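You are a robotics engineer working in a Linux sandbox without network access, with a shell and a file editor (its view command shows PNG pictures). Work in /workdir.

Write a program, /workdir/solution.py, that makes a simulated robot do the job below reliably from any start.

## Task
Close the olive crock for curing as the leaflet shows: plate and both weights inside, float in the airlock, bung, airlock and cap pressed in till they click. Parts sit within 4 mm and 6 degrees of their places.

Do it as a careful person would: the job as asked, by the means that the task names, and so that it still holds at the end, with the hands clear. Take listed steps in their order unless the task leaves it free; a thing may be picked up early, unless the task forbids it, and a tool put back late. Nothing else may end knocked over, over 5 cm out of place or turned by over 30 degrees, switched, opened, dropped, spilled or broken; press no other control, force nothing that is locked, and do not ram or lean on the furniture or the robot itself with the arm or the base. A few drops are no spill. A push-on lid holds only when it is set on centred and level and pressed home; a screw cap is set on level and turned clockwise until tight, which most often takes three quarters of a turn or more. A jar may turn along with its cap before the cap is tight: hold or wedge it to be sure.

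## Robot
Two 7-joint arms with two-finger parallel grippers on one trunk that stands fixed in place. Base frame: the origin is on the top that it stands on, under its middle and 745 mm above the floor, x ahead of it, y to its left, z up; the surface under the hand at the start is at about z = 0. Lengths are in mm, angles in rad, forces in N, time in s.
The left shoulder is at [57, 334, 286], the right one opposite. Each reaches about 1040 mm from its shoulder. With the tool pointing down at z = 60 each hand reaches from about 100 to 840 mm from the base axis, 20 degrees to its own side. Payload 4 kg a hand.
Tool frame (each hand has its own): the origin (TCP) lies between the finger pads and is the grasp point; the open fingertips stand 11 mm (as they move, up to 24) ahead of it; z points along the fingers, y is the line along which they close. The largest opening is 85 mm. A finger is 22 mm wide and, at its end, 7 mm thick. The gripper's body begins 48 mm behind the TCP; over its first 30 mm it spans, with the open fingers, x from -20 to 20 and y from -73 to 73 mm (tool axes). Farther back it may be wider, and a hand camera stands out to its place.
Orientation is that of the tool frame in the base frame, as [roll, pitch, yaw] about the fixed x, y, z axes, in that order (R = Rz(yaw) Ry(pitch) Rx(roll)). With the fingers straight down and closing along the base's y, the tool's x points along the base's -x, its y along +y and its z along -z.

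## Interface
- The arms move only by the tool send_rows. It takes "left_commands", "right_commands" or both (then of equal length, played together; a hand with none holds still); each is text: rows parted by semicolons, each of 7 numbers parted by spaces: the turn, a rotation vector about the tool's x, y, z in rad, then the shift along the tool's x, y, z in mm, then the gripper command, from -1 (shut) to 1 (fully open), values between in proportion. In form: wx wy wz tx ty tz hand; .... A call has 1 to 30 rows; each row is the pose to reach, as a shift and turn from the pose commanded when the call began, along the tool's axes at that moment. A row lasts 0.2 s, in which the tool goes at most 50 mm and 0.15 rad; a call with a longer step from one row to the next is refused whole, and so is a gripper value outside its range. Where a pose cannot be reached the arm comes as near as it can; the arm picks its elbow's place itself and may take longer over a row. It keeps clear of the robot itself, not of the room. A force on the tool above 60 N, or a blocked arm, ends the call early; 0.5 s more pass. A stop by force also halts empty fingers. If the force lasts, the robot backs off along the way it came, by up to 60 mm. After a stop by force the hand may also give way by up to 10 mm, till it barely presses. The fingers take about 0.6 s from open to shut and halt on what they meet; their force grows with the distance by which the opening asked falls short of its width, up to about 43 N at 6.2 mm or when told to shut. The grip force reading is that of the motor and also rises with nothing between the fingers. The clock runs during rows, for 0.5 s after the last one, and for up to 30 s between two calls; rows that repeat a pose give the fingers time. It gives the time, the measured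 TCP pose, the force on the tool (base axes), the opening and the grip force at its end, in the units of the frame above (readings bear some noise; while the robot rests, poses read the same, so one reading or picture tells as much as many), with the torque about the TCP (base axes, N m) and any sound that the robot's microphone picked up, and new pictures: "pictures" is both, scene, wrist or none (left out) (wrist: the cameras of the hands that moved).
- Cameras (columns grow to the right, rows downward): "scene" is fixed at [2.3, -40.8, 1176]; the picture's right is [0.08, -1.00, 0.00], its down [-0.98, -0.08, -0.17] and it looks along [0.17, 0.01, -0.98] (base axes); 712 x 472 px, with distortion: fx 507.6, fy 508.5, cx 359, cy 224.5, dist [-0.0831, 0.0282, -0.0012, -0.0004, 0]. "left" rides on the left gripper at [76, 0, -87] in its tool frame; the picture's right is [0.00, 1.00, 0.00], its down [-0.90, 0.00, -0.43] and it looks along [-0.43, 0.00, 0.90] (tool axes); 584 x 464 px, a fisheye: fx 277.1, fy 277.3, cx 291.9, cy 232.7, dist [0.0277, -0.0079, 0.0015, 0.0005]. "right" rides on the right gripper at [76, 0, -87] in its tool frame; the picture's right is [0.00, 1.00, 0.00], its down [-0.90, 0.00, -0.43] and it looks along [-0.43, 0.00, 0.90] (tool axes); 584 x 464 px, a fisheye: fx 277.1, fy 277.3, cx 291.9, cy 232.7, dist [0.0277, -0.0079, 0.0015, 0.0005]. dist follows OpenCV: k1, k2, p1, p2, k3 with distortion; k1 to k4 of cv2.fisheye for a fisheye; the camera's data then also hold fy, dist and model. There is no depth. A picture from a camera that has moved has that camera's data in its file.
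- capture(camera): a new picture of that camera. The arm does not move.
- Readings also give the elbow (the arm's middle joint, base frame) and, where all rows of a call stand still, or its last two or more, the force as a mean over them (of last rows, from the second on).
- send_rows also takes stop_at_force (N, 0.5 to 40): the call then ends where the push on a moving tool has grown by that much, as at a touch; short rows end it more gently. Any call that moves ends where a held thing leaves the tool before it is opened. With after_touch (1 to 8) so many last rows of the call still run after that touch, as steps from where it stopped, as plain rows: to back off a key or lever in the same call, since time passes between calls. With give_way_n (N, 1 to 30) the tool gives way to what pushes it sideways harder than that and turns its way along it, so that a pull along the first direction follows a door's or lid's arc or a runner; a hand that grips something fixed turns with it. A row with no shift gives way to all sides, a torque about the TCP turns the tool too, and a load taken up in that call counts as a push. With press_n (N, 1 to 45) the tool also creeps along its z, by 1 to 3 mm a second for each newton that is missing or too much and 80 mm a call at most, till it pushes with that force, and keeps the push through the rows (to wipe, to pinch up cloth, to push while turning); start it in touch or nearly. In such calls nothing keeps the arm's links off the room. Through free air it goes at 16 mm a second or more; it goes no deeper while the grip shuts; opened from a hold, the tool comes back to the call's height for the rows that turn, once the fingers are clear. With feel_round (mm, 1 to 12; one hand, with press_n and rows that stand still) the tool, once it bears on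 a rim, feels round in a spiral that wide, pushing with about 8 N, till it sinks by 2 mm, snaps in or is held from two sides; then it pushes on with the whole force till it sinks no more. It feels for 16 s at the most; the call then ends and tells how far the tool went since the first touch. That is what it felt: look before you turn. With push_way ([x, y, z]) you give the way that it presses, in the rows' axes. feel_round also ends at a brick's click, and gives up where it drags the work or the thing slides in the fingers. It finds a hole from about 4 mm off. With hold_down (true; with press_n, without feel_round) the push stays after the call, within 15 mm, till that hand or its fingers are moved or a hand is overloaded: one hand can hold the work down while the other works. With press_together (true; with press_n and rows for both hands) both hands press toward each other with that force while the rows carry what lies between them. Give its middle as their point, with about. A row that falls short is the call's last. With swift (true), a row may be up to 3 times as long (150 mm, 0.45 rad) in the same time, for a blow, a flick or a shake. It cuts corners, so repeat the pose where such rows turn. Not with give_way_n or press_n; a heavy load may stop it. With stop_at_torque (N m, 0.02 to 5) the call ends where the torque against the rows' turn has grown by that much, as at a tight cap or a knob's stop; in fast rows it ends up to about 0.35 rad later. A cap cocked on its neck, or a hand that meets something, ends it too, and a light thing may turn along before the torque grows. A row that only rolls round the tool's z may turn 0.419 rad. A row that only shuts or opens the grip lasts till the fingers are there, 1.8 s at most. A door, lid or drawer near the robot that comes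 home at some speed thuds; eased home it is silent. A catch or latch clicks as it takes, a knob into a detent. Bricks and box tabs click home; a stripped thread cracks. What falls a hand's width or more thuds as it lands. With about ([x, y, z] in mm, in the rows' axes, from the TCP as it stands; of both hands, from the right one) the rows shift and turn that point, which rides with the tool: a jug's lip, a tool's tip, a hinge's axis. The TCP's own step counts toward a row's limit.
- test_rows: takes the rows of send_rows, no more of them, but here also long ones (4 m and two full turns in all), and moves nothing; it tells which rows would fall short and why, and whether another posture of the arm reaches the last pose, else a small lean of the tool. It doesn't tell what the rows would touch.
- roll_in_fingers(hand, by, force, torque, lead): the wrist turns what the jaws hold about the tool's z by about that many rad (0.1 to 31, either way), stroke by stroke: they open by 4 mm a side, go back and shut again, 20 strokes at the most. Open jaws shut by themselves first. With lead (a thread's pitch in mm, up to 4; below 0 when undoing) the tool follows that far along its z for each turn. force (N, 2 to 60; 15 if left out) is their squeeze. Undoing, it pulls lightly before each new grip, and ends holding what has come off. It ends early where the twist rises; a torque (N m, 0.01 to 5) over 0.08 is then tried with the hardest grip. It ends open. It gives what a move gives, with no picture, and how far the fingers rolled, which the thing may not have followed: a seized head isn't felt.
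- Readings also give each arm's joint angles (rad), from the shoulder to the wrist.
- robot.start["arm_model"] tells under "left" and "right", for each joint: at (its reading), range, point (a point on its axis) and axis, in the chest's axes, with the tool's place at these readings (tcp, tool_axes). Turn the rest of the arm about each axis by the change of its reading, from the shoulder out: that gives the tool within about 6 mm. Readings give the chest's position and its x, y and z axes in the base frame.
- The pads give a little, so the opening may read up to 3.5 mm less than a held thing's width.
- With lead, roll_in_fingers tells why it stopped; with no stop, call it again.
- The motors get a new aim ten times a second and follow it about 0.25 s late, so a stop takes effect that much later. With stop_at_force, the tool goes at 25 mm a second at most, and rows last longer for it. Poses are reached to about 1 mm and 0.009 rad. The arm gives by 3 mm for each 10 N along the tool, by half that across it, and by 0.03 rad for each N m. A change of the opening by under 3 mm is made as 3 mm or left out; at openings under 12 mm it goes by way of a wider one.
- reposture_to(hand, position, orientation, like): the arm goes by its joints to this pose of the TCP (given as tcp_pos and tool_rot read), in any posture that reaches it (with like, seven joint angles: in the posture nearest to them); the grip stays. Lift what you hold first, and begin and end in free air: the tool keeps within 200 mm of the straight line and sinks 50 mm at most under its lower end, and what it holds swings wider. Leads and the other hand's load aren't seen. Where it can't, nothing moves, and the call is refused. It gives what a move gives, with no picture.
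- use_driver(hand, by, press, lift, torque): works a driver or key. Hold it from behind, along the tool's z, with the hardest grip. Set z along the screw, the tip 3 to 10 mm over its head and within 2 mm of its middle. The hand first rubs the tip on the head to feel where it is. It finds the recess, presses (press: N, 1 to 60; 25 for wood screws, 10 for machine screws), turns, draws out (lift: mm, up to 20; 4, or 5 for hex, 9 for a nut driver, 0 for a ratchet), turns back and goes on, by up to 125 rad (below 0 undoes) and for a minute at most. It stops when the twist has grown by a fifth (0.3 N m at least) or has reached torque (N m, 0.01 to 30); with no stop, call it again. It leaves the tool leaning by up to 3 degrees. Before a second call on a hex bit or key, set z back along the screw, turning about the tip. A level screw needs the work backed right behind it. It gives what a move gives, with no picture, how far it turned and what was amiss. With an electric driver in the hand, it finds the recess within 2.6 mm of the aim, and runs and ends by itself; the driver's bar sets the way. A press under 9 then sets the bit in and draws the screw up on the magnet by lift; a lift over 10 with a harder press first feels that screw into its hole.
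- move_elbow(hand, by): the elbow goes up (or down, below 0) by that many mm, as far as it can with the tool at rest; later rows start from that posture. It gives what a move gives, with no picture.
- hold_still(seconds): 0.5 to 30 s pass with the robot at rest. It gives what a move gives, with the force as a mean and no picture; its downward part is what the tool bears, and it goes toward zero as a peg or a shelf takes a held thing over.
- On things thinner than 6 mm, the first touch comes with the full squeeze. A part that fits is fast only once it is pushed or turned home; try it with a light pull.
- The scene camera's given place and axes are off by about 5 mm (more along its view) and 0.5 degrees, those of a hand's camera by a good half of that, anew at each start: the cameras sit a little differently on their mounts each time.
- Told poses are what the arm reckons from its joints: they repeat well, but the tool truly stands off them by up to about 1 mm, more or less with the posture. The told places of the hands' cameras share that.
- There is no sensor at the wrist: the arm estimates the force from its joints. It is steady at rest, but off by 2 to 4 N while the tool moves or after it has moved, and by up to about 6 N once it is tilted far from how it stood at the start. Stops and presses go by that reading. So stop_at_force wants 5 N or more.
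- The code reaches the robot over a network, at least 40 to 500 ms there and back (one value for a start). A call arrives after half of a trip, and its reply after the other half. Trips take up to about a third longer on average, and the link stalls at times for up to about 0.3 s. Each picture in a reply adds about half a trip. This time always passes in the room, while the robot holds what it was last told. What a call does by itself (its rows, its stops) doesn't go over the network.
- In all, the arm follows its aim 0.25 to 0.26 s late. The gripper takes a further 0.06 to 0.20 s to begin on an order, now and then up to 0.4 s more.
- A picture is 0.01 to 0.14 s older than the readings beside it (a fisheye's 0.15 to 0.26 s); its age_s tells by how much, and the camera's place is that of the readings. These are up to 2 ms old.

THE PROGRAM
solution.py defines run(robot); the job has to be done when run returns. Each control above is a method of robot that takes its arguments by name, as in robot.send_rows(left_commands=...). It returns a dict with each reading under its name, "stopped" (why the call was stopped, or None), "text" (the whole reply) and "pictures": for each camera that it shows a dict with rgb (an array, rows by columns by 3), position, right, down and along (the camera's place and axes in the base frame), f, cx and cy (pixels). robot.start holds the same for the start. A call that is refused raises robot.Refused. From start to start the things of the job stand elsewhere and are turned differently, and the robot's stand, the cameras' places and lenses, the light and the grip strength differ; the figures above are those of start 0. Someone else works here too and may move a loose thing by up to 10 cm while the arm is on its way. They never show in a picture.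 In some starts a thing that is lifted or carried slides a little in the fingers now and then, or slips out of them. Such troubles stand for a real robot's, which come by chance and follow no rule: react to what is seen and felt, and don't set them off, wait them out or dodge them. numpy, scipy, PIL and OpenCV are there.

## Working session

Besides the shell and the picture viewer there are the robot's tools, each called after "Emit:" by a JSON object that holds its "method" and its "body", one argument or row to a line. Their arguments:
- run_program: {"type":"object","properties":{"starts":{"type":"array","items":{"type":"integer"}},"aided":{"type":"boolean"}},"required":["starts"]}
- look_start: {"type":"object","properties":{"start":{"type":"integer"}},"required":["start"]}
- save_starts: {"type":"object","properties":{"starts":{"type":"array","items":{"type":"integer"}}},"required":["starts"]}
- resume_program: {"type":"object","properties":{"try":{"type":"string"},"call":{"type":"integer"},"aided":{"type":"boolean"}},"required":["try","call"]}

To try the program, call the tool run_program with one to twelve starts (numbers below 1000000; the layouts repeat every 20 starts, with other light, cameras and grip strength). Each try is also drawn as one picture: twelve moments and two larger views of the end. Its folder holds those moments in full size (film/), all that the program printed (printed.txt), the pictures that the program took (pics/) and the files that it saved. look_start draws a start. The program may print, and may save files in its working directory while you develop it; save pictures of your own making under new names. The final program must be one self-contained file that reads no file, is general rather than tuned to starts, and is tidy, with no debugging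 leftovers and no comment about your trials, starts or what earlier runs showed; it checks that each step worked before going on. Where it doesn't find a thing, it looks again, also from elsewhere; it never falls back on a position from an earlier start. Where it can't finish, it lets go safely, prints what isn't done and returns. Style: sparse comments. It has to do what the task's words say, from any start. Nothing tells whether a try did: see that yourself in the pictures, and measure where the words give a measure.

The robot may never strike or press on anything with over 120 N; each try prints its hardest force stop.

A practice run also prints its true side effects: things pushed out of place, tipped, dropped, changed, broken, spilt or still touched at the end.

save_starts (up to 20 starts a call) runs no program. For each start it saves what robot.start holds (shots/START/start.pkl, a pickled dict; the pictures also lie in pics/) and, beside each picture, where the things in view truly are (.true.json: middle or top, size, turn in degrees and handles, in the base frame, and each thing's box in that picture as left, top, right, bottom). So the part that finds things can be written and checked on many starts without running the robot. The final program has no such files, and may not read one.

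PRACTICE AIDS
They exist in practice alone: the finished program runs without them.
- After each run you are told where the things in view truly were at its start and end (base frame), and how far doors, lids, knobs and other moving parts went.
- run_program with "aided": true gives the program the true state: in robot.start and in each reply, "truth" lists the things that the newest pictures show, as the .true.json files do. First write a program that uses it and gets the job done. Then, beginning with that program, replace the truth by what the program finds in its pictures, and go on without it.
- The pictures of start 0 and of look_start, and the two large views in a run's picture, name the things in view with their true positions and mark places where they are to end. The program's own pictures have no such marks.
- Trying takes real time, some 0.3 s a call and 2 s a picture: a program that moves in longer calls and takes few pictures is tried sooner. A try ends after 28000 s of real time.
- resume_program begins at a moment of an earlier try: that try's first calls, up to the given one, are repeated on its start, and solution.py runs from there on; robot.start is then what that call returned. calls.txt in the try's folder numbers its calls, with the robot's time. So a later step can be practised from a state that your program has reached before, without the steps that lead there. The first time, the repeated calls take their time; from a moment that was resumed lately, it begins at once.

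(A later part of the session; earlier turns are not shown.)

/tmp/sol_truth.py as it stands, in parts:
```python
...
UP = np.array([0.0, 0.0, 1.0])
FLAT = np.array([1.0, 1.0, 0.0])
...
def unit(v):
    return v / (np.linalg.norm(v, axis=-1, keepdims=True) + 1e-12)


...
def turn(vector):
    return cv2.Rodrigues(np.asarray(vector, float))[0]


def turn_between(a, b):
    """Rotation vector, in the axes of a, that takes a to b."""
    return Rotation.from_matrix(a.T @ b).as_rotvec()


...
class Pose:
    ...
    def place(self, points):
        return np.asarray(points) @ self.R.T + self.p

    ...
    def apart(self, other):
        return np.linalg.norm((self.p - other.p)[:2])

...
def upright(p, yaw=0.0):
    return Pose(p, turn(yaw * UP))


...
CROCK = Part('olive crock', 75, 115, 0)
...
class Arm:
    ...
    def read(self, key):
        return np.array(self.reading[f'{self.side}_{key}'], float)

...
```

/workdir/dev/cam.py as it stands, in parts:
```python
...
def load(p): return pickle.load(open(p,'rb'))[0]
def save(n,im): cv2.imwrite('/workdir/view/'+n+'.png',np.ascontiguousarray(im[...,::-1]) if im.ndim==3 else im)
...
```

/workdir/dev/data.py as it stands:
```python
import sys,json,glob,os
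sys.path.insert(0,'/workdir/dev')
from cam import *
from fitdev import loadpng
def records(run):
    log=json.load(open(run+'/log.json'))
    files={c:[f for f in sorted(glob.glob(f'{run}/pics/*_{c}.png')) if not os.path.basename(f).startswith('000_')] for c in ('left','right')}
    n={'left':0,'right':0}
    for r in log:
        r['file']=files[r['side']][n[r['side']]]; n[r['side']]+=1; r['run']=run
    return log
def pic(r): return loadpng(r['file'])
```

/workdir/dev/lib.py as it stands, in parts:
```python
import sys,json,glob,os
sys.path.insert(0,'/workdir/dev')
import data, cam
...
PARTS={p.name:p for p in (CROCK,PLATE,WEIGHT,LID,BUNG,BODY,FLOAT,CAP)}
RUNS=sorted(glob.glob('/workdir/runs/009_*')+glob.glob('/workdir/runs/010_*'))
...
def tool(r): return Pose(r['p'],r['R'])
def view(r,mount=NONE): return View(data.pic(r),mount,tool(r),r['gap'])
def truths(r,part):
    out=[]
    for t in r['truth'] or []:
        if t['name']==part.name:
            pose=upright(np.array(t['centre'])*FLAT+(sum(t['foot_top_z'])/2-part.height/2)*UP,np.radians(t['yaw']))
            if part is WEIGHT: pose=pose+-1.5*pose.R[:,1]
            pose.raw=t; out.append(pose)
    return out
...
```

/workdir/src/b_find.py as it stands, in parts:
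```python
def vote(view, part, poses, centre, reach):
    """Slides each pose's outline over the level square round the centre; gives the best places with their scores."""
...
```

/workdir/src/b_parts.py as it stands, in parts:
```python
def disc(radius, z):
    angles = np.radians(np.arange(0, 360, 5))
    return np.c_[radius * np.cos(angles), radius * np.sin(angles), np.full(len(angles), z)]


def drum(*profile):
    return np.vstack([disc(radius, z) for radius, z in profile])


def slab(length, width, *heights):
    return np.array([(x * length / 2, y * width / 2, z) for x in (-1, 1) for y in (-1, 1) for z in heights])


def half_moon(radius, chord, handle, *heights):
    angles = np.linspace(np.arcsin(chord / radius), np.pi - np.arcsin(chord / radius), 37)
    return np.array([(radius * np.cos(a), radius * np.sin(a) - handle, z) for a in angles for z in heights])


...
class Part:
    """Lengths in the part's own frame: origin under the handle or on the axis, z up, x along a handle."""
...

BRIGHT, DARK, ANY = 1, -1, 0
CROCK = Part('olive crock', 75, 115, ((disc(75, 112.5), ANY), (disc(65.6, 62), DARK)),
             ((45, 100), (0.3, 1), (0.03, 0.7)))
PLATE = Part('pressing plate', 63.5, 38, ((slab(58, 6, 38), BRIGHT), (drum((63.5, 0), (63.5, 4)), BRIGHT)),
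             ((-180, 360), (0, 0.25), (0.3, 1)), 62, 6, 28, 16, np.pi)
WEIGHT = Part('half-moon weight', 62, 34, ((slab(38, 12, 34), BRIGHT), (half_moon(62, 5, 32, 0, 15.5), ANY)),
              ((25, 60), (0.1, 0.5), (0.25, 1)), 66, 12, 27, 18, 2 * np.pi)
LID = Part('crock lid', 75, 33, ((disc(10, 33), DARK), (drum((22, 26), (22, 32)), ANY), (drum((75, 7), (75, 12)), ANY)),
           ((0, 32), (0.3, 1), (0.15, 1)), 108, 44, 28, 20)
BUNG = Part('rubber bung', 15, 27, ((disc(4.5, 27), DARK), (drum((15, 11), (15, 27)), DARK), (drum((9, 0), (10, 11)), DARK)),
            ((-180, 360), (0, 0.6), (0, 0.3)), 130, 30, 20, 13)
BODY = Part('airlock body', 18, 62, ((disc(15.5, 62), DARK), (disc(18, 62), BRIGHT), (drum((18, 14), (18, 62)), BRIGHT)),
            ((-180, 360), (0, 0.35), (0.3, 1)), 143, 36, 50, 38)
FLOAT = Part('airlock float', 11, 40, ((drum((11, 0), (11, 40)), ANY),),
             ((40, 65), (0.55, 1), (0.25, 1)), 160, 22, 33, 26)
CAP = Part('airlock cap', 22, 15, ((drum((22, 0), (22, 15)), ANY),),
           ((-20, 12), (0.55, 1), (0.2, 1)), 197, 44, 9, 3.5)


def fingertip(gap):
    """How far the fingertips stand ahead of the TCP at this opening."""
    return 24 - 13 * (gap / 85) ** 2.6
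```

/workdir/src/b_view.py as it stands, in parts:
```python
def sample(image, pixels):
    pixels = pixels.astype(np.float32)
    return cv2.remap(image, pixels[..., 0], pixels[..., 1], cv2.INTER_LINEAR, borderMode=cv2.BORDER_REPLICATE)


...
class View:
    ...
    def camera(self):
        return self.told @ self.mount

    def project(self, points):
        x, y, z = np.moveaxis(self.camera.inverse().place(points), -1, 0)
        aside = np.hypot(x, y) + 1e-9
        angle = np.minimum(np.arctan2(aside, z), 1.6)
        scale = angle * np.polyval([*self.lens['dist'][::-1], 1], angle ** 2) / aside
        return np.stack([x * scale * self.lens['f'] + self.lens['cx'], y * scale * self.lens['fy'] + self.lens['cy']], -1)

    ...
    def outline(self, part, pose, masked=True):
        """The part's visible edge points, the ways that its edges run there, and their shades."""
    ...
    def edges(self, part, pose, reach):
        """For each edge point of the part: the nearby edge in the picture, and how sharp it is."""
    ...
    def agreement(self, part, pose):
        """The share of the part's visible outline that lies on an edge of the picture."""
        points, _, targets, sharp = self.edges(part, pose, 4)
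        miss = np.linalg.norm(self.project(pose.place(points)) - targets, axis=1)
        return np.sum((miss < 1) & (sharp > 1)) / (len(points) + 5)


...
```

```bash
cd /workdir; cat > dev/bundle.py <<'E'
import sys; sys.path.insert(0,'/workdir/dev')
from lib import *
import dataclasses,pickle
from scipy.spatial import cKDTree
G0={'olive crock':dict(R=75,z=112.5,Ro=65.6,zo=62),
'pressing plate':dict(R=63.5,t=4,hl=58,hw=6,hz=38),
'half-moon weight':dict(R=62,c=5,o=32,t=15.5,z0=0,hl=38,hw=12,hz=34),
'crock lid':dict(r=10,rz=33,k=22,k0=26,k1=32,R=75,z0=7,z1=12),
'rubber bung':dict(r=4.5,R=15,z0=11,z1=27,p0=9),
'airlock body':dict(ri=15.5,R=18,z0=14,z1=62),
'airlock float':dict(R=11,z0=0,z1=40),
'airlock cap':dict(R=22,z0=0,z1=15)}
def build(n,g):
    P={'olive crock':lambda R,z,Ro,zo:((disc(R,z),ANY),(disc(Ro,zo),DARK)),
    'pressing plate':lambda R,t,hl,hw,hz:((slab(hl,hw,hz),BRIGHT),(drum((R,0),(R,t)),BRIGHT)),
    'half-moon weight':lambda R,c,o,t,z0,hl,hw,hz:((slab(hl,hw,hz),BRIGHT),(half_moon(R,c,o,z0,t),ANY)),
    'crock lid':lambda r,rz,k,k0,k1,R,z0,z1:((disc(r,rz),DARK),(drum((k,k0),(k,k1)),ANY),(drum((R,z0),(R,z1)),ANY)),
    'rubber bung':lambda r,R,z0,z1,p0:((disc(r,z1),DARK),(drum((R,z0),(R,z1)),DARK),(drum((p0,0),(10,z0)),DARK)),
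    'airlock body':lambda ri,R,z0,z1:((disc(ri,z1),DARK),(disc(R,z1),BRIGHT),(drum((R,z0),(R,z1)),BRIGHT)),
    'airlock float':lambda R,z0,z1:((drum((R,z0),(R,z1)),ANY),),
    'airlock cap':lambda R,z0,z1:((drum((R,z0),(R,z1)),ANY),)}[n](**g)
    return dataclasses.replace(PARTS[n],pieces=P)
RIM=dataclasses.replace(CROCK,pieces=CROCK.pieces[:1],colour=((-180,360),(0,1),(0,1)))
def calib(log,side):
    rs=[r for r in log if r['tag']=='calib' and r['side']==side]
    if not rs: return None
    C=CROCK if side=='left' else RIM
    vs=[view(r) for r in rs]; g=truths(rs[0],CROCK)[0]; seeds=[]
    for v in vs:
        seeds.append(max((fit(C,[v],vote(v,C,[g+dz*UP],g.p,20)[0][1],(3,3,3,0,0,0)) for dz in (-8,-4,0,4,8)),key=lambda q:v.agreement(C,q)))
    q=fit(C,vs,g,(5,5,0,0,0,0),mount_spread=(3,3,4,.006,.006,.006),reaches=(3,4,3,2,2),seeds=seeds)
    return vs[0].mount
def solve(run,side,G,gsig):
    log=data.records(run); m=calib(log,side)
    if m is None: return None
    x={('m',i):v for i,v in enumerate(np.r_[m.p,turn_between(np.eye(3),m.R)])}; sig={('m',i):(4 if i<3 else .007) for i in range(6)}; x0={k:0 for k in x}
    items=[]; inst={}
    for r in log:
        if r['side']!=side: continue
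        kind,_,n=r['tag'].partition(' ')
        if kind=='calib': n='olive crock'
        elif kind not in('above','at','placed'): continue
        ts=truths(r,PARTS[n])
        if not ts: continue
        if kind=='placed' and n in('airlock float','half-moon weight'): continue
        t=min(ts,key=lambda q:q.apart(tool(r)))
        if t.raw['tilt']>1 or (kind=='at' and t.apart(tool(r))>20) or t.apart(tool(r))>120: continue
        z={'olive crock':0}.get(n, PARTS[n].seat if kind=='placed' else (7 if n=='airlock body' else 5*(t.p[2]>2.5)))
        key=(n,round(t.p[0]),round(t.p[1]),z); inst[key]=upright(t.p*FLAT+z*UP,t.yaw)
        for i in range(3): x[key,i]=x0[key,i]=0; sig[key,i]=(1,1,.02)[i]
        for k,v in G[n].items(): x[n,k]=x0[n,k]=v; sig[n,k]=gsig
        items.append((view(r,m),key,r))
    def state(it,x):
        v,key,r=it; n=key[0]
        v.mount=Pose([x['m',i] for i in range(3)],turn([x['m',i] for i in range(3,6)]))
        part=build(n,{k:x[n,k] for k in G[n]})
        if n=='olive crock' and side=='right': part=dataclasses.replace(part,pieces=part.pieces[:1])
        if n=='rubber bung' and key[3]>50 or n=='airlock body' and key[3]>50: part=dataclasses.replace(part,pieces=part.pieces[:2])
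        b=inst[key]; return v,part,upright(b.p+[x[key,0],x[key,1],0],b.yaw+x[key,2])
    def res(it,x,e):
        v,part,pose=state(it,x); pts,ways,sh=v.outline(part,pose)
        px=v.project(pose.place(pts)); nn=unit(v.project(pose.place(pts+.5*ways))-px)[:,::-1]*[1,-1]
        i=cKDTree(np.c_[pts*2,nn*5]).query(np.c_[e[0]*2,e[1]*5])[1]
        return np.sum((px[i]-e[2])*unit(nn[i]+e[1]),1)
    keys=list(x); S=np.array([sig[k] for k in keys])
    for reach in (4,3,2,2):
        H=np.eye(len(keys)); b=np.array([(x[k]-x0[k])/sig[k] for k in keys]); st=[]
        for it in items:
            v,part,pose=state(it,x); e=v.edges(part,pose,reach); r0=res(it,x,e)
            J=np.zeros((len(r0),len(keys)))
            for j,k in enumerate(keys):
                if k[0] in('m',it[1],it[1][0]):
                    h=.2 if sig[k]>.1 else .001
                    J[:,j]=np.clip((res(it,{**x,k:x[k]+h},e)-res(it,{**x,k:x[k]-h},e))/2,-.8,.8)/h*sig[k]
            w=e[3]**2/(e[3]**2+4)*300/(len(r0)+20)/(1+(r0/(reach/3))**2)**2
            H+=J.T*w@J; b+=J.T*w@r0; st.append((it[2]['tag'][:2]+it[2]['tag'][-4:],round(float(np.median(abs(r0))),2)))
        d=-np.linalg.solve(H,b)
        for j,k in enumerate(keys): x[k]+=d[j]*sig[k]
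    return x,m,st,[(it[2],state(it,x)) for it in items]
if __name__=='__main__':
    out={}
    for run in RUNS:
        for side in ('left','right'):
            o=solve(run,side,G0,1.0)
            if o is None: continue
            x,m,st,_=o; out[run,side]=x
            print(run[-8:],side,m.p.round(1),np.round([x['m',i] for i in range(3)],1),np.degrees(turn_between(np.eye(3),m.R)).round(2),np.degrees([x['m',i] for i in range(3,6)]).round(2),max(st,key=lambda s:s[1]),flush=True)
    pickle.dump(out,open('/tmp/bundle.pkl','wb'))
    for n,g in G0.items():
        print(n,' '.join(f"{k}={np.median(v):.2f}±{np.std(v):.2f}" for k in g for v in [[x[n,k] for (r,s),x in out.items() if (n,k) in x and not (k[-1]=='o' and n=='olive crock' and s=='right')]]))
E
time python3 dev/bundle.py
```

```text
9_start0 left [-0.8  3.4 -5. ] [-0.9  3.7 -4.8] [-0.16  0.32  0.24] [-0.06  0.36  0.16] ('atight', 0.42)
9_start0 right [-0.5  1.6 -1. ] [-2.4  0.  -1.4] [ 0.59 -0.11 -0.06] [0.14 0.28 0.15] ('pl lid', 0.71)
9_start2 left [-0.7  2.1 -2.4] [-1.   3.1 -3.5] [-0.32 -0.08  0.17] [-0.18 -0.08  0.36] ('atight', 0.52)
9_start2 right [ 1.9 -0.6  2.1] [ 0.6 -0.8  1.5] [-0.23 -0.11  0.49] [-0.26  0.17  0.54] ('pl lid', 0.53)
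0_start1 left [-2.4  6.  -3.3] [-2.9  7.4 -3.8] [0.07 0.31 0.17] [0.35 0.37 0.3 ] ('caalib', 0.58)
_start10 left [ 0.4 -0.3  2.6] [1.3 0.  3.3] [ 0.05 -0.    0.03] [ 0.18 -0.22 -0.04] ('caalib', 0.75)
_start10 right [-2.7 -2.7 -1. ] [-1.2 -2.7 -1.4] [-0.55  0.17  0.46] [-0.54 -0.21  0.58] ('at lid', 0.95)
_start13 left [ 5.2 -2.8  7. ] [ 4.8 -3.1  6.4] [ 0.27 -0.25  0.2 ] [ 0.11 -0.28  0.58] ('caalib', 0.58)
_start13 right [-0.1  2.7  1.6] [0.7 3.  0.9] [-0.24  0.58  0.76] [-0.18  0.48  0.29] ('atbung', 1.4)
0_start3 left [-1.8  2.1 -5.7] [-1.5  2.3 -6.6] [-0.17  0.01  0.1 ] [-0.17 -0.07  0.06] ('caalib', 0.46)
0_start4 left [ 0.1 -2.5 -0.5] [-0.5 -2.2  0.1] [-0.16  0.33  0.22] [-0.07  0.5   0.18] ('caalib', 0.38)
0_start4 right [ 4.6 -3.4  2.5] [ 1.9 -3.5  3.7] [-0.28 -0.6   0.21] [-0.38 -0.22  0.23] ('at lid', 1.43)
0_start5 left [-1.2 -0.5  1.4] [-0.8 -0.5  1.3] [ 0.08 -0.15  0.8 ] [ 0.03 -0.25  0.8 ] ('caalib', 0.74)
0_start5 right [2.2 3.5 0.4] [1.  1.8 2.6] [ 0.62 -0.39 -0.21] [ 0.42 -0.29  0.33] ('atbody', 1.8)
0_start6 left [0.3 2.2 4.4] [0.1 3.1 3.6] [-0.3  -0.28  0.04] [-0.16 -0.24  0.04] ('ablate', 0.39)
0_start6 right [-0.4 -2.5 -0.4] [-0.3 -1.6  0.8] [-0.48 -0.4   0.34] [-0.19 -0.5   0.61] ('pl lid', 0.62)
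0_start7 left [ 0.3 -2.7 -2.6] [-1.  -2.8 -2.4] [-0.27 -0.11  0.3 ] [-0.28  0.11  0.67] ('caalib', 0.74)
0_start7 right [ 3.5  0.3 -2.8] [ 1.5  0.7 -1.9] [-0.16 -0.26  0.29] [ 0.02  0.44 -0.28] ('caalib', 0.79)
0_start8 left [-0.8  1.3 -0.7] [-1.   1.8 -0.9] [ 0.01  0.01 -0.14] [ 0.13 -0.01  0.04] ('abight', 0.94)
0_start8 right [2.  0.8 0.6] [1.8 0.4 0.4] [-0.16  0.11  0.24] [-0.28  0.17  0.25] ('at lid', 0.7)
0_start9 left [0.2 0.5 4.8] [0.6 0.5 4.7] [ 0.11  0.37 -0.04] [ 0.14  0.33 -0.23] ('caalib', 0.47)
0_start9 right [1.6 4.7 0.4] [ 2.1  5.4 -0.4] [-0.39  0.06  0.42] [-0.35 -0.02  0.37] ('caalib', 0.62)
olive crock R=74.87±0.32 z=112.94±0.69 Ro=66.12±0.30 zo=60.19±0.60
pressing plate R=63.42±0.21 t=4.88±0.47 hl=57.19±0.46 hw=5.69±0.25 hz=37.55±0.51
half-moon weight R=61.43±0.33 c=4.68±0.15 o=30.94±0.29 t=15.82±0.44 z0=-0.03±0.73 hl=38.49±0.36 hw=11.24±0.33 hz=33.26±0.30
crock lid r=10.15±0.14 rz=32.20±0.50 k=21.85±0.13 k0=26.22±0.54 k1=31.95±0.64 R=74.84±0.32 z0=7.00±0.04 z1=13.07±0.52
rubber bung r=4.67±0.23 R=14.93±0.10 z0=11.02±0.48 z1=26.70±0.49 p0=9.00±0.12
airlock body ri=15.44±0.09 R=18.18±0.08 z0=14.51±0.83 z1=62.23±0.51
airlock float R=10.48±0.09 z0=0.31±0.80 z1=38.58±0.33
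airlock cap R=21.37±0.14 z0=-0.03±0.57 z1=13.73±0.36
real	1m2.462s
user	1m7.893s
sys	0m0.843s
```

```bash
cd /workdir; for p in "pressing plate" "half-moon" "crock lid" "rubber bung" "airlock body" "airlock float" "airlock cap"; do echo -n "$p: "; grep -h "down $p" runs/010_start*/out.txt | sed -E 's/.*F=\[[^,]*,[^,]*, ([^]]*)\].*foot-seat ([-0-9.]*).*/\2(\1)/' | tr '\n' ' '; echo; done; grep -h " touch " runs/010_start{6,7,8,9}/out.txt | sed -E 's/.*F=\[[^,]*,[^,]*, ([^]]*)\].*gap=([0-9.]*).*tips ([-0-9.]*).*/gap \2 tips \3 (\1)/' | tr '\n' ';'
cat > /tmp/c3.py <<'E'
import sys; sys.path.insert(0,'/workdir/dev')
from lib import *
import pickle
B=pickle.load(open('/tmp/bundle.pkl','rb')); ims=[]
for run in RUNS[:8]:
    log=data.records(run)
    for side in('right',):
        if (run,side) not in B: continue
        x=B[run,side]; m=Pose([x['m',i] for i in range(3)],turn([x['m',i] for i in range(3,6)]))
        for r in [r for r in log if r['tag']=='calib' and r['side']==side][:1]:
            v=view(r,m); g=truths(r,CROCK)[0]
            a,rr=np.meshgrid(np.radians(np.arange(0,360,.25)),np.arange(82,60,-.2))
            P=np.stack([g.p[0]+rr*np.cos(a),g.p[1]+rr*np.sin(a),0*a+114],-1)
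            im=sample((255*(v.lens['rgb']/255)**.75).astype(np.uint8),v.project(P))
            for R in(65,70,75,80): im[int((82-R)/.2),::12]=(0,255,255)
            ims+= [im,im[:3]*0]
save('m',np.vstack(ims))
E
python3 /tmp/c3.py
```

```text
pressing plate: -0.3(0.3) -0.1(2.8) 0.2(0.5) 0.2(1.6) 0.2(3.6) -0.0(1.7) 0.0(0.4) 0.1(4.4) 0.0(1.3) 
half-moon: 0.2(-2.8) 0.1(-3.0) 0.2(-2.6) 0.9(-2.9) 0.2(-2.2) -0.0(-1.2) 0.2(-0.5) 0.0(-2.3) 0.2(-2.6) 0.2(0.4) 0.0(-0.8) 0.2(-1.8) -0.4(-2.4) 0.1(-0.1) 0.6(0.2) 0.3(0.4) 0.2(0.3) 
crock lid: 0.1(0.3) -0.2(-2.2) 0.1(-2.0) -0.0(-0.1) 0.5(-3.3) -1.4(-1.8) -0.2(-1.2) 0.2(-1.6) 
rubber bung: 1.2(2.0) 2.1(2.4) 0.9(1.0) 7.2(1.6) 7.6(1.2) 8.3(1.5) 1.5(2.3) 6.9(0.1) 
airlock body: 2.2(2.2) 1.5(1.9) 1.5(0.8) 1.7(1.5) 1.7(1.1) 1.8(1.1) 1.5(0.5) 1.6(0.4) 
airlock float: 19.9(1.6) 20.1(-1.2) 20.7(0.9) 20.7(0.8) 20.2(0.4) 
airlock cap: 0.6(2.2) 0.3(0.3) 0.3(-0.3) 1.2(0.6) 0.8(0.7) 
gap 6.3 tips 1.8 (0.3);gap 24.1 tips 2.2 (0.6);gap 13.6 tips 1.5 (0.8);gap 5.9 tips 1.8 (0.9);gap 23.4 tips 2.1 (2.8);gap 13.6 tips 1.2 (0.5);gap 4.4 tips 1.7 (0.8);gap 23.6 tips 2.3 (0.9);gap 14.1 tips 1.1 (1.3);gap 6.5 tips 1.6 (2.5);gap 23.5 tips 2.0 (0.9);gap 13.5 tips 1.2 (0.2);
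```

View /workdir/view/m.png

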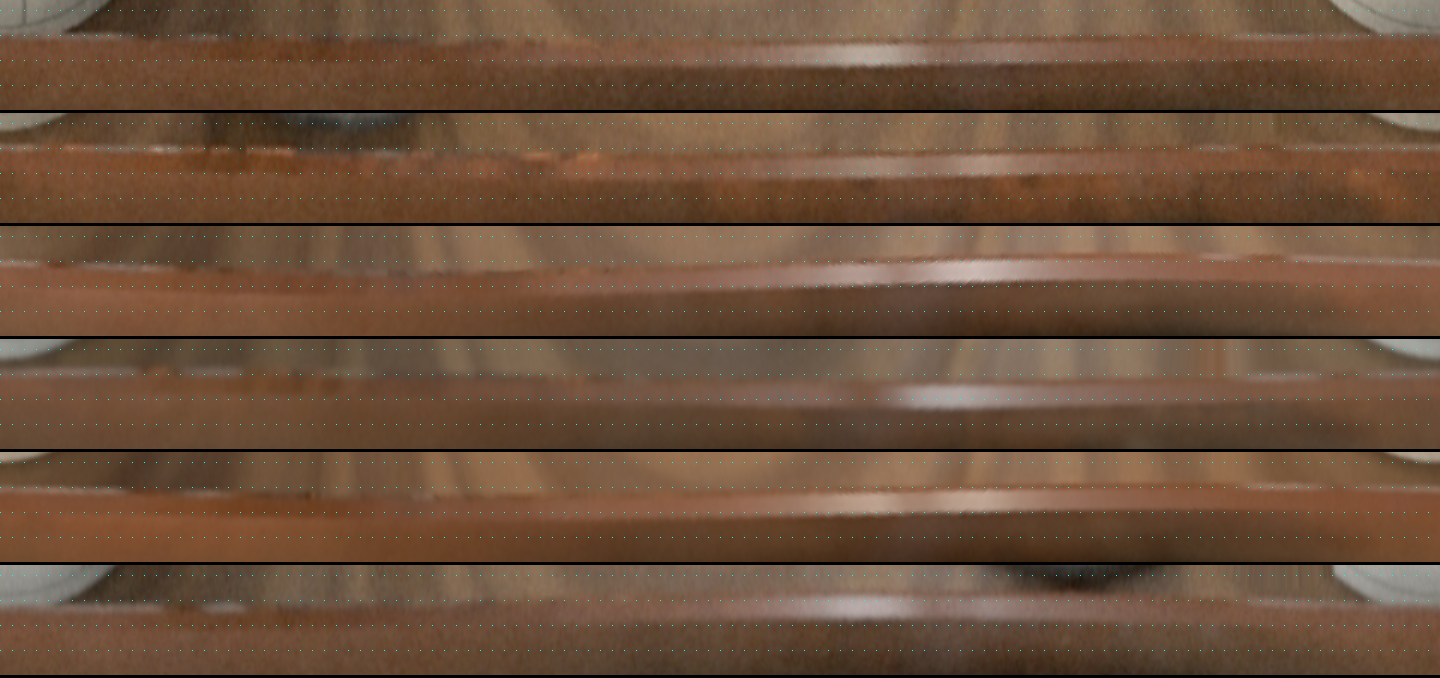

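```bash
cd /workdir; python3 - <<'E'
s=open('/workdir/src/b_parts.py').read()
a=s.index('BRIGHT, DARK'); b=s.index('def fingertip')
s=s[:a]+'''BRIGHT, DARK, ANY = 1, -1, 0
HUES = (-30, 330)
RIM = Part('olive crock', 75, 115, ((disc(75, 112.5), ANY), (disc(69.5, 115), DARK)), (HUES, (0, 1), (0, 1)))
CROCK = Part('olive crock', 75, 115, RIM.pieces + ((disc(66, 60.5), DARK),), ((42, 110), (0.25, 1), (0.03, 0.7)))
PLATE = Part('pressing plate', 63.5, 38, ((slab(57.2, 5.7, 37.6), BRIGHT), (drum((63.4, 0), (63.4, 4.6)), BRIGHT)),
             (HUES, (0, 0.25), (0.25, 1)), 62, 6, 28, 16, np.pi)
WEIGHT = Part('half-moon weight', 62, 34, ((slab(38.5, 11.3, 33.3), BRIGHT), (half_moon(61.5, 4.7, 31, 0, 15.8), ANY)),
              ((25, 60), (0.1, 0.5), (0.2, 1)), 66, 12, 27, 18, 2 * np.pi)
LID = Part('crock lid', 75, 33, ((disc(10.15, 32.4), DARK), (drum((21.9, 26), (21.9, 32)), ANY),
                                 (drum((74.9, 7), (74.9, 13)), ANY)),
           ((0, 32), (0.3, 1), (0.15, 1)), 108, 44, 28, 20)
BUNG = Part('rubber bung', 15, 27, ((disc(4.6, 26.8), DARK), (drum((14.9, 11), (14.9, 26.8)), DARK),
                                    (drum((9, 0), (10, 11)), DARK)),
            (HUES, (0, 0.6), (0, 0.3)), 130, 30, 20, 13)
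BODY = Part('airlock body', 18, 62, ((disc(15.45, 62), DARK), (disc(18.15, 62), BRIGHT),
                                     (drum((18.15, 14.5), (18.15, 62)), BRIGHT)),
            (HUES, (0, 0.35), (0.3, 1)), 143, 36, 50, 38)
FLOAT = Part('airlock float', 11, 40, ((drum((10.5, 0), (10.5, 38.7)), ANY),),
             ((40, 65), (0.55, 1), (0.25, 1)), 160, 22, 33, 26)
CAP = Part('airlock cap', 22, 15, ((drum((21.4, 0), (21.4, 13.8)), ANY),),
           ((-20, 12), (0.55, 1), (0.2, 1)), 197, 44, 9, 3.5)


'''+s[b:]
open('/workdir/src/b_parts.py','w').write(s)
s=open('/workdir/dev/lib.py').read().replace('-1.5*pose','-2.4*pose')
open('/workdir/dev/lib.py','w').write(s)
E
cat >> src/b_find.py <<'E'


def find(view, part, poses, centre, reach, spread):
    """Poses of the part round the centre with their agreement, the best first."""
    found = []
    for score, rough in vote(view, part, poses, centre, reach)[:6 if reach > 30 else 2]:
        if reach > 30:
            moved = [Pose(rough.p * FLAT + pose.p[2] * UP, pose.R) for pose in poses]
            rough = (vote(view, part, moved, rough.p, 8) + [(score, rough)])[0][1]
        pose = fit(part, [view], rough, spread)
        found.append((view.agreement(part, pose), pose, score))
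    return sorted(found, key=lambda item: -item[0])


def standing(part, at):
    return [upright(at, yaw) for yaw in np.arange(0, part.turns or 0.1, 0.1)]
E
cat > /tmp/s1.py <<'E'
import sys; sys.path.insert(0,'/workdir/dev')
from lib import *
import time
T=0
for run in RUNS:
    log=data.records(run)
    for r in [r for r in log if r['tag']=='survey'][:2]:
        v=view(r); out=[]
        for part in PARTS.values():
            ts=truths(r,part); t0=time.time()
            c=v.camera.p*FLAT+{CROCK:0,BODY:7}.get(part,4)*UP
            f=find(v,part,standing(part,c),[300,c[1],0],380,(4,4,0 if part is CROCK else 4,0,0,.1 if part.turns else 0)); T+=time.time()-t0
            s=''
            for t in ts:
                if t.apart(v.camera)>400: continue
                m=[x for x in f if x[1].apart(t)<18]
                s+=f'{m[0][0]:.2f}/{m[0][2]:.2f}({m[0][1].apart(t):.0f}) ' if m else f'MISS@{t.apart(v.camera):.0f} '
            bad=[x for x in f if all(x[1].apart(t)>=18 for t in ts) and 30<x[1].p[0]<560 and x[0]>.45]
            if bad: s+='!'+','.join(f'{x[0]:.2f}/{x[2]:.2f}@{x[1].p[0]:.0f},{x[1].p[1]:.0f}' for x in bad[:2])
            if s: out.append(part.name.split()[-1]+' '+s)
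        print(run[-7:],r['side'][0],' '.join(out))
print(T)
E
python3 /tmp/s1.py
```

```text
_start0 r weight !0.55/0.40@325,-388,0.54/0.37@534,-16 lid 0.96/0.76(3)  bung 0.76/0.46(3) !0.70/0.31@339,-306,0.50/0.39@526,19 body 0.93/0.84(1)  float 0.85/0.97(2)  cap 0.90/0.97(2) 
_start0 l crock 0.37/0.63(6)  plate 0.93/0.84(2) !0.52/0.59@430,386,0.46/0.46@276,327 weight 0.63/0.78(5) 0.91/0.87(3) !0.49/0.38@535,148 bung !0.53/0.25@531,242,0.46/0.39@126,-102 float !0.67/0.34@414,90,0.62/0.39@427,122 cap !0.53/0.24@538,27,0.50/0.21@550,-1
_start2 r crock 0.60/0.37(8)  weight !0.51/0.33@537,-220 lid 0.89/0.85(5) !0.55/0.38@381,12 bung 0.89/0.75(6)  body 0.90/0.77(4)  float 0.89/0.94(3) !0.57/0.22@394,48 cap 0.76/0.98(4) !0.55/0.21@542,-170,0.47/0.17@550,-141
_start2 l crock 0.41/0.38(7)  plate 0.92/0.88(2) !0.50/0.55@423,190 weight 0.95/0.85(2) 0.95/0.90(2) !0.60/0.58@303,326,0.56/0.50@125,528 lid !0.48/0.30@389,-54 body !0.46/0.35@321,295
_start1 r weight !0.58/0.33@529,-15,0.58/0.40@378,-386 lid 0.95/0.72(5)  bung 0.79/0.64(4) !0.71/0.38@520,20,0.62/0.33@342,-301 body 0.88/0.89(4)  float 0.89/0.97(3)  cap 0.90/0.97(4) 
_start1 l crock 0.38/0.57(3)  plate 0.95/0.83(5) !0.52/0.58@409,427 weight 0.71/0.75(5) 0.85/0.84(4)  float !0.57/0.19@355,165 cap !0.56/0.20@537,23,0.50/0.17@551,-6
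start10 r crock 0.69/0.51(2)  weight !0.72/0.37@541,4,0.67/0.34@546,-287 lid 0.90/0.88(3) !0.55/0.32@385,-71 bung 0.79/0.61(2)  body 0.90/0.79(3)  float 0.80/0.44(2) !0.61/0.38@406,-71,0.49/0.36@428,-67 cap 0.82/0.98(5) 
start10 l crock 0.47/0.31(8)  plate 0.92/0.90(1) !0.48/0.56@432,180 weight 0.91/0.78(3) 0.95/0.90(2) !0.57/0.58@357,342,0.56/0.49@190,535 float !0.55/0.13@396,-99
start13 r crock 0.65/0.46(8)  weight !0.45/0.40@241,-628,0.45/0.38@321,-627 lid 0.88/0.69(6) !0.59/0.24@347,-144 bung 0.89/0.75(6)  body 0.82/0.59(7) !0.56/0.66@308,-392 float 0.88/0.88(5)  cap 0.72/0.97(7) !0.55/0.22@511,-187,0.53/0.28@505,-215
start13 l crock 0.28/0.26(11)  plate 0.96/0.86(4)  weight 0.71/0.78(6) 0.90/0.87(4) !0.49/0.33@38,397 bung !0.50/0.27@504,-28,0.45/0.31@513,-50
_start3 r weight !0.48/0.38@448,-384,0.48/0.39@249,-384 lid 0.96/0.74(7)  bung 0.87/0.67(4) !0.78/0.51@342,-298,0.53/0.33@535,13 body 0.92/0.87(4)  float 0.85/0.97(4)  cap 0.90/0.97(6) 
_start3 l crock 0.41/0.55(4)  plate 0.90/0.82(3) !0.54/0.58@430,392 weight 0.71/0.77(1) 0.93/0.83(1) !0.50/0.31@268,617 bung !0.50/0.26@79,430 cap !0.58/0.25@545,8
_start4 r crock 0.61/0.42(8)  weight !0.69/0.36@546,-5,0.48/0.40@275,-530 lid 0.92/0.88(3) !0.56/0.36@392,-19 bung 0.82/0.54(4)  body 0.93/0.75(2)  float 0.84/0.95(1) !0.55/0.38@411,-31,0.54/0.52@405,-16 cap 0.90/0.98(3) !0.53/0.19@551,-102
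_start4 l crock 0.39/0.41(5)  plate 0.89/0.89(4) !0.50/0.55@423,275 weight 0.82/0.79(4) 0.94/0.89(3) !0.80/0.35@540,-73,0.45/0.35@515,260 lid !0.46/0.32@387,-78 float !0.54/0.15@407,-83
_start5 r weight !0.53/0.38@286,-388,0.52/0.37@328,-388 lid 0.96/0.73(4)  bung 0.83/0.45(3) !0.65/0.35@530,27,0.52/0.38@345,-302 body 0.88/0.85(3)  float 0.87/0.97(2)  cap 0.90/0.97(6) 
_start5 l crock 0.64/0.62(2)  plate 0.91/0.84(3) !0.54/0.56@428,381 weight 0.87/0.85(2) 0.96/0.85(2) !0.53/0.37@520,396,0.47/0.40@477,239 lid !0.49/0.29@394,73 float !0.52/0.14@377,79,0.49/0.15@409,43 cap !0.58/0.24@539,23,0.46/0.20@553,-6
_start6 r crock 0.63/0.45(1)  weight !0.45/0.40@275,-535 lid 0.89/0.85(2) !0.52/0.32@408,-51 bung 0.88/0.67(3)  body 0.86/0.67(3)  float 0.89/0.95(4)  cap 0.90/0.98(3) !0.54/0.23@539,-122,0.51/0.16@551,-93
_start6 l crock 0.49/0.31(8)  plate 0.88/0.90(6) !0.49/0.56@432,260 weight 0.91/0.75(6) 0.95/0.87(6)  lid !0.51/0.37@414,-111 float !0.49/0.28@440,-74
_start7 r crock 0.53/0.43(4)  weight !0.51/0.32@539,-190 lid 0.90/0.83(3) !0.53/0.31@410,-47 bung 0.83/0.46(4)  body 0.75/0.70(4)  float 0.89/0.90(2)  cap 0.76/0.97(2) !0.55/0.28@545,-138,0.47/0.20@556,-109
_start7 l crock 0.39/0.27(5)  plate 0.92/0.90(2) !0.49/0.55@410,203 weight 0.87/0.76(3) 0.96/0.89(3) !0.53/0.48@122,535,0.53/0.57@292,339 lid !0.47/0.17@59,461
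_start8 r weight !0.51/0.38@329,-385,0.50/0.39@463,-385 lid 0.95/0.76(6)  bung 0.88/0.69(6) !0.70/0.37@346,-299 body 0.89/0.81(5)  float 0.79/0.97(4)  cap 0.90/0.97(8) 
_start8 l crock 0.49/0.64(2)  plate 0.95/0.85(1) !0.53/0.58@411,416,0.47/0.48@260,395 weight 0.83/0.85(3) 0.90/0.86(0) !0.55/0.36@541,150,0.48/0.54@274,537 float !0.49/0.12@457,114,0.47/0.34@420,109 cap !0.53/0.23@545,29,0.46/0.19@557,0
_start9 r weight !0.47/0.38@336,-386,0.45/0.37@388,-383 lid 0.96/0.74(8)  bung 0.63/0.32(12) !0.75/0.54@350,-301 body 0.94/0.89(8)  float 0.89/0.97(8)  cap 0.90/0.97(9) 
_start9 l crock 0.60/0.64(3)  plate 0.91/0.79(5) !0.46/0.50@248,428 weight 0.81/0.78(7) 0.89/0.85(4) !0.55/0.57@348,571,0.54/0.56@288,557 cap !0.56/0.12@557,88,0.48/0.14@550,116
187.60095763206482
```

```bash
cd /workdir; cat > /tmp/s2.py <<'E'
import sys; sys.path.insert(0,'/workdir/dev')
from lib import *
import collections
S=collections.defaultdict(list)
spot={CROCK:(0,0,61,40),PLATE:(0,0,4.6,50),WEIGHT:(0,10,15.8,14),LID:(0,0,16,55),BUNG:(0,0,27,7),BODY:(0,0,62,10),FLOAT:(0,0,39,3),CAP:(0,0,14,12)}
for run in RUNS:
    for r in data.records(run):
        kind,_,n=r['tag'].partition(' ')
        if kind not in('above','survey','placed','calib'): continue
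        v=view(r)
        for part in PARTS.values():
            if kind in('above','placed') and n!=part.name: continue
            if kind=='calib' and (part is not CROCK or r['side']!='left'): continue
            for t in truths(r,part):
                if t.apart(v.camera)>200 or (kind=='survey' and (part is CROCK or t.p[2]>30)): continue
                x,y,z,R=spot[part]; P=np.vstack([disc(R*k,z)+[x,y,0] for k in (.6,.8,1)])
                h=sample(v.hsv,v.project(t.place(P))[None])[0]; h[:,0]=(h[:,0]+30)%360-30
                S[part.name,kind].append(np.median(h,0))
for k,a in sorted(S.items()):
    a=np.array(a); print(k,len(a),'H',np.percentile(a[:,0],[0,50,100]).round(),'S',np.percentile(a[:,1],[0,50,100]).round(2),'V',np.percentile(a[:,2],[0,50,100]).round(2))
E
python3 /tmp/s2.py
```

```text
('airlock body', 'above') 10 H [ 31.  36. 100.] S [0.05 0.18 0.26] V [0.39 0.49 0.54]
('airlock body', 'placed') 7 H [ 43.  72. 198.] S [0.03 0.09 0.13] V [0.51 0.57 0.69]
('airlock body', 'survey') 20 H [31. 36. 48.] S [0.07 0.18 0.31] V [0.39 0.58 0.74]
('airlock cap', 'above') 7 H [2. 3. 4.] S [0.72 0.79 0.85] V [0.55 0.63 0.67]
('airlock cap', 'placed') 7 H [2. 3. 4.] S [0.75 0.78 0.81] V [0.5  0.57 0.65]
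('airlock cap', 'survey') 22 H [2. 3. 5.] S [0.68 0.8  0.83] V [0.52 0.63 0.72]
('airlock float', 'above') 9 H [41. 47. 50.] S [0.6  0.83 0.86] V [0.67 0.78 0.89]
('airlock float', 'placed') 7 H [43. 45. 49.] S [0.8  0.81 0.86] V [0.62 0.66 0.77]
('airlock float', 'survey') 20 H [42. 45. 49.] S [0.63 0.72 0.78] V [0.64 0.82 0.93]
('crock lid', 'above') 10 H [16. 19. 21.] S [0.25 0.56 0.7 ] V [0.34 0.43 0.5 ]
('crock lid', 'placed') 10 H [19. 20. 21.] S [0.56 0.6  0.68] V [0.32 0.35 0.43]
('crock lid', 'survey') 22 H [16. 19. 21.] S [0.18 0.59 0.66] V [0.34 0.43 0.59]
('half-moon weight', 'above') 34 H [28. 39. 56.] S [0.2  0.28 0.45] V [0.42 0.64 0.79]
('half-moon weight', 'placed') 31 H [33. 38. 56.] S [0.18 0.29 0.38] V [0.28 0.38 0.51]
('half-moon weight', 'survey') 23 H [35. 39. 57.] S [0.18 0.28 0.36] V [0.56 0.63 0.78]
('olive crock', 'calib') 48 H [51. 57. 68.] S [0.59 0.7  0.81] V [0.12 0.19 0.23]
('pressing plate', 'above') 12 H [ 21.  44. 121.] S [0.03 0.08 0.16] V [0.68 0.8  0.98]
('pressing plate', 'placed') 11 H [ 26.  41. 119.] S [0.06 0.11 0.22] V [0.33 0.46 0.5 ]
('pressing plate', 'survey') 6 H [ 19.  43. 121.] S [0.03 0.1  0.16] V [0.69 0.79 0.92]
('rubber bung', 'above') 14 H [ 26.  48. 205.] S [0.03 0.08 0.24] V [0.1  0.16 0.22]
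('rubber bung', 'placed') 10 H [ 30.  45. 194.] S [0.03 0.09 0.26] V [0.09 0.12 0.14]
('rubber bung', 'survey') 4 H [23. 28. 28.] S [0.06 0.08 0.1 ] V [0.17 0.18 0.19]
```

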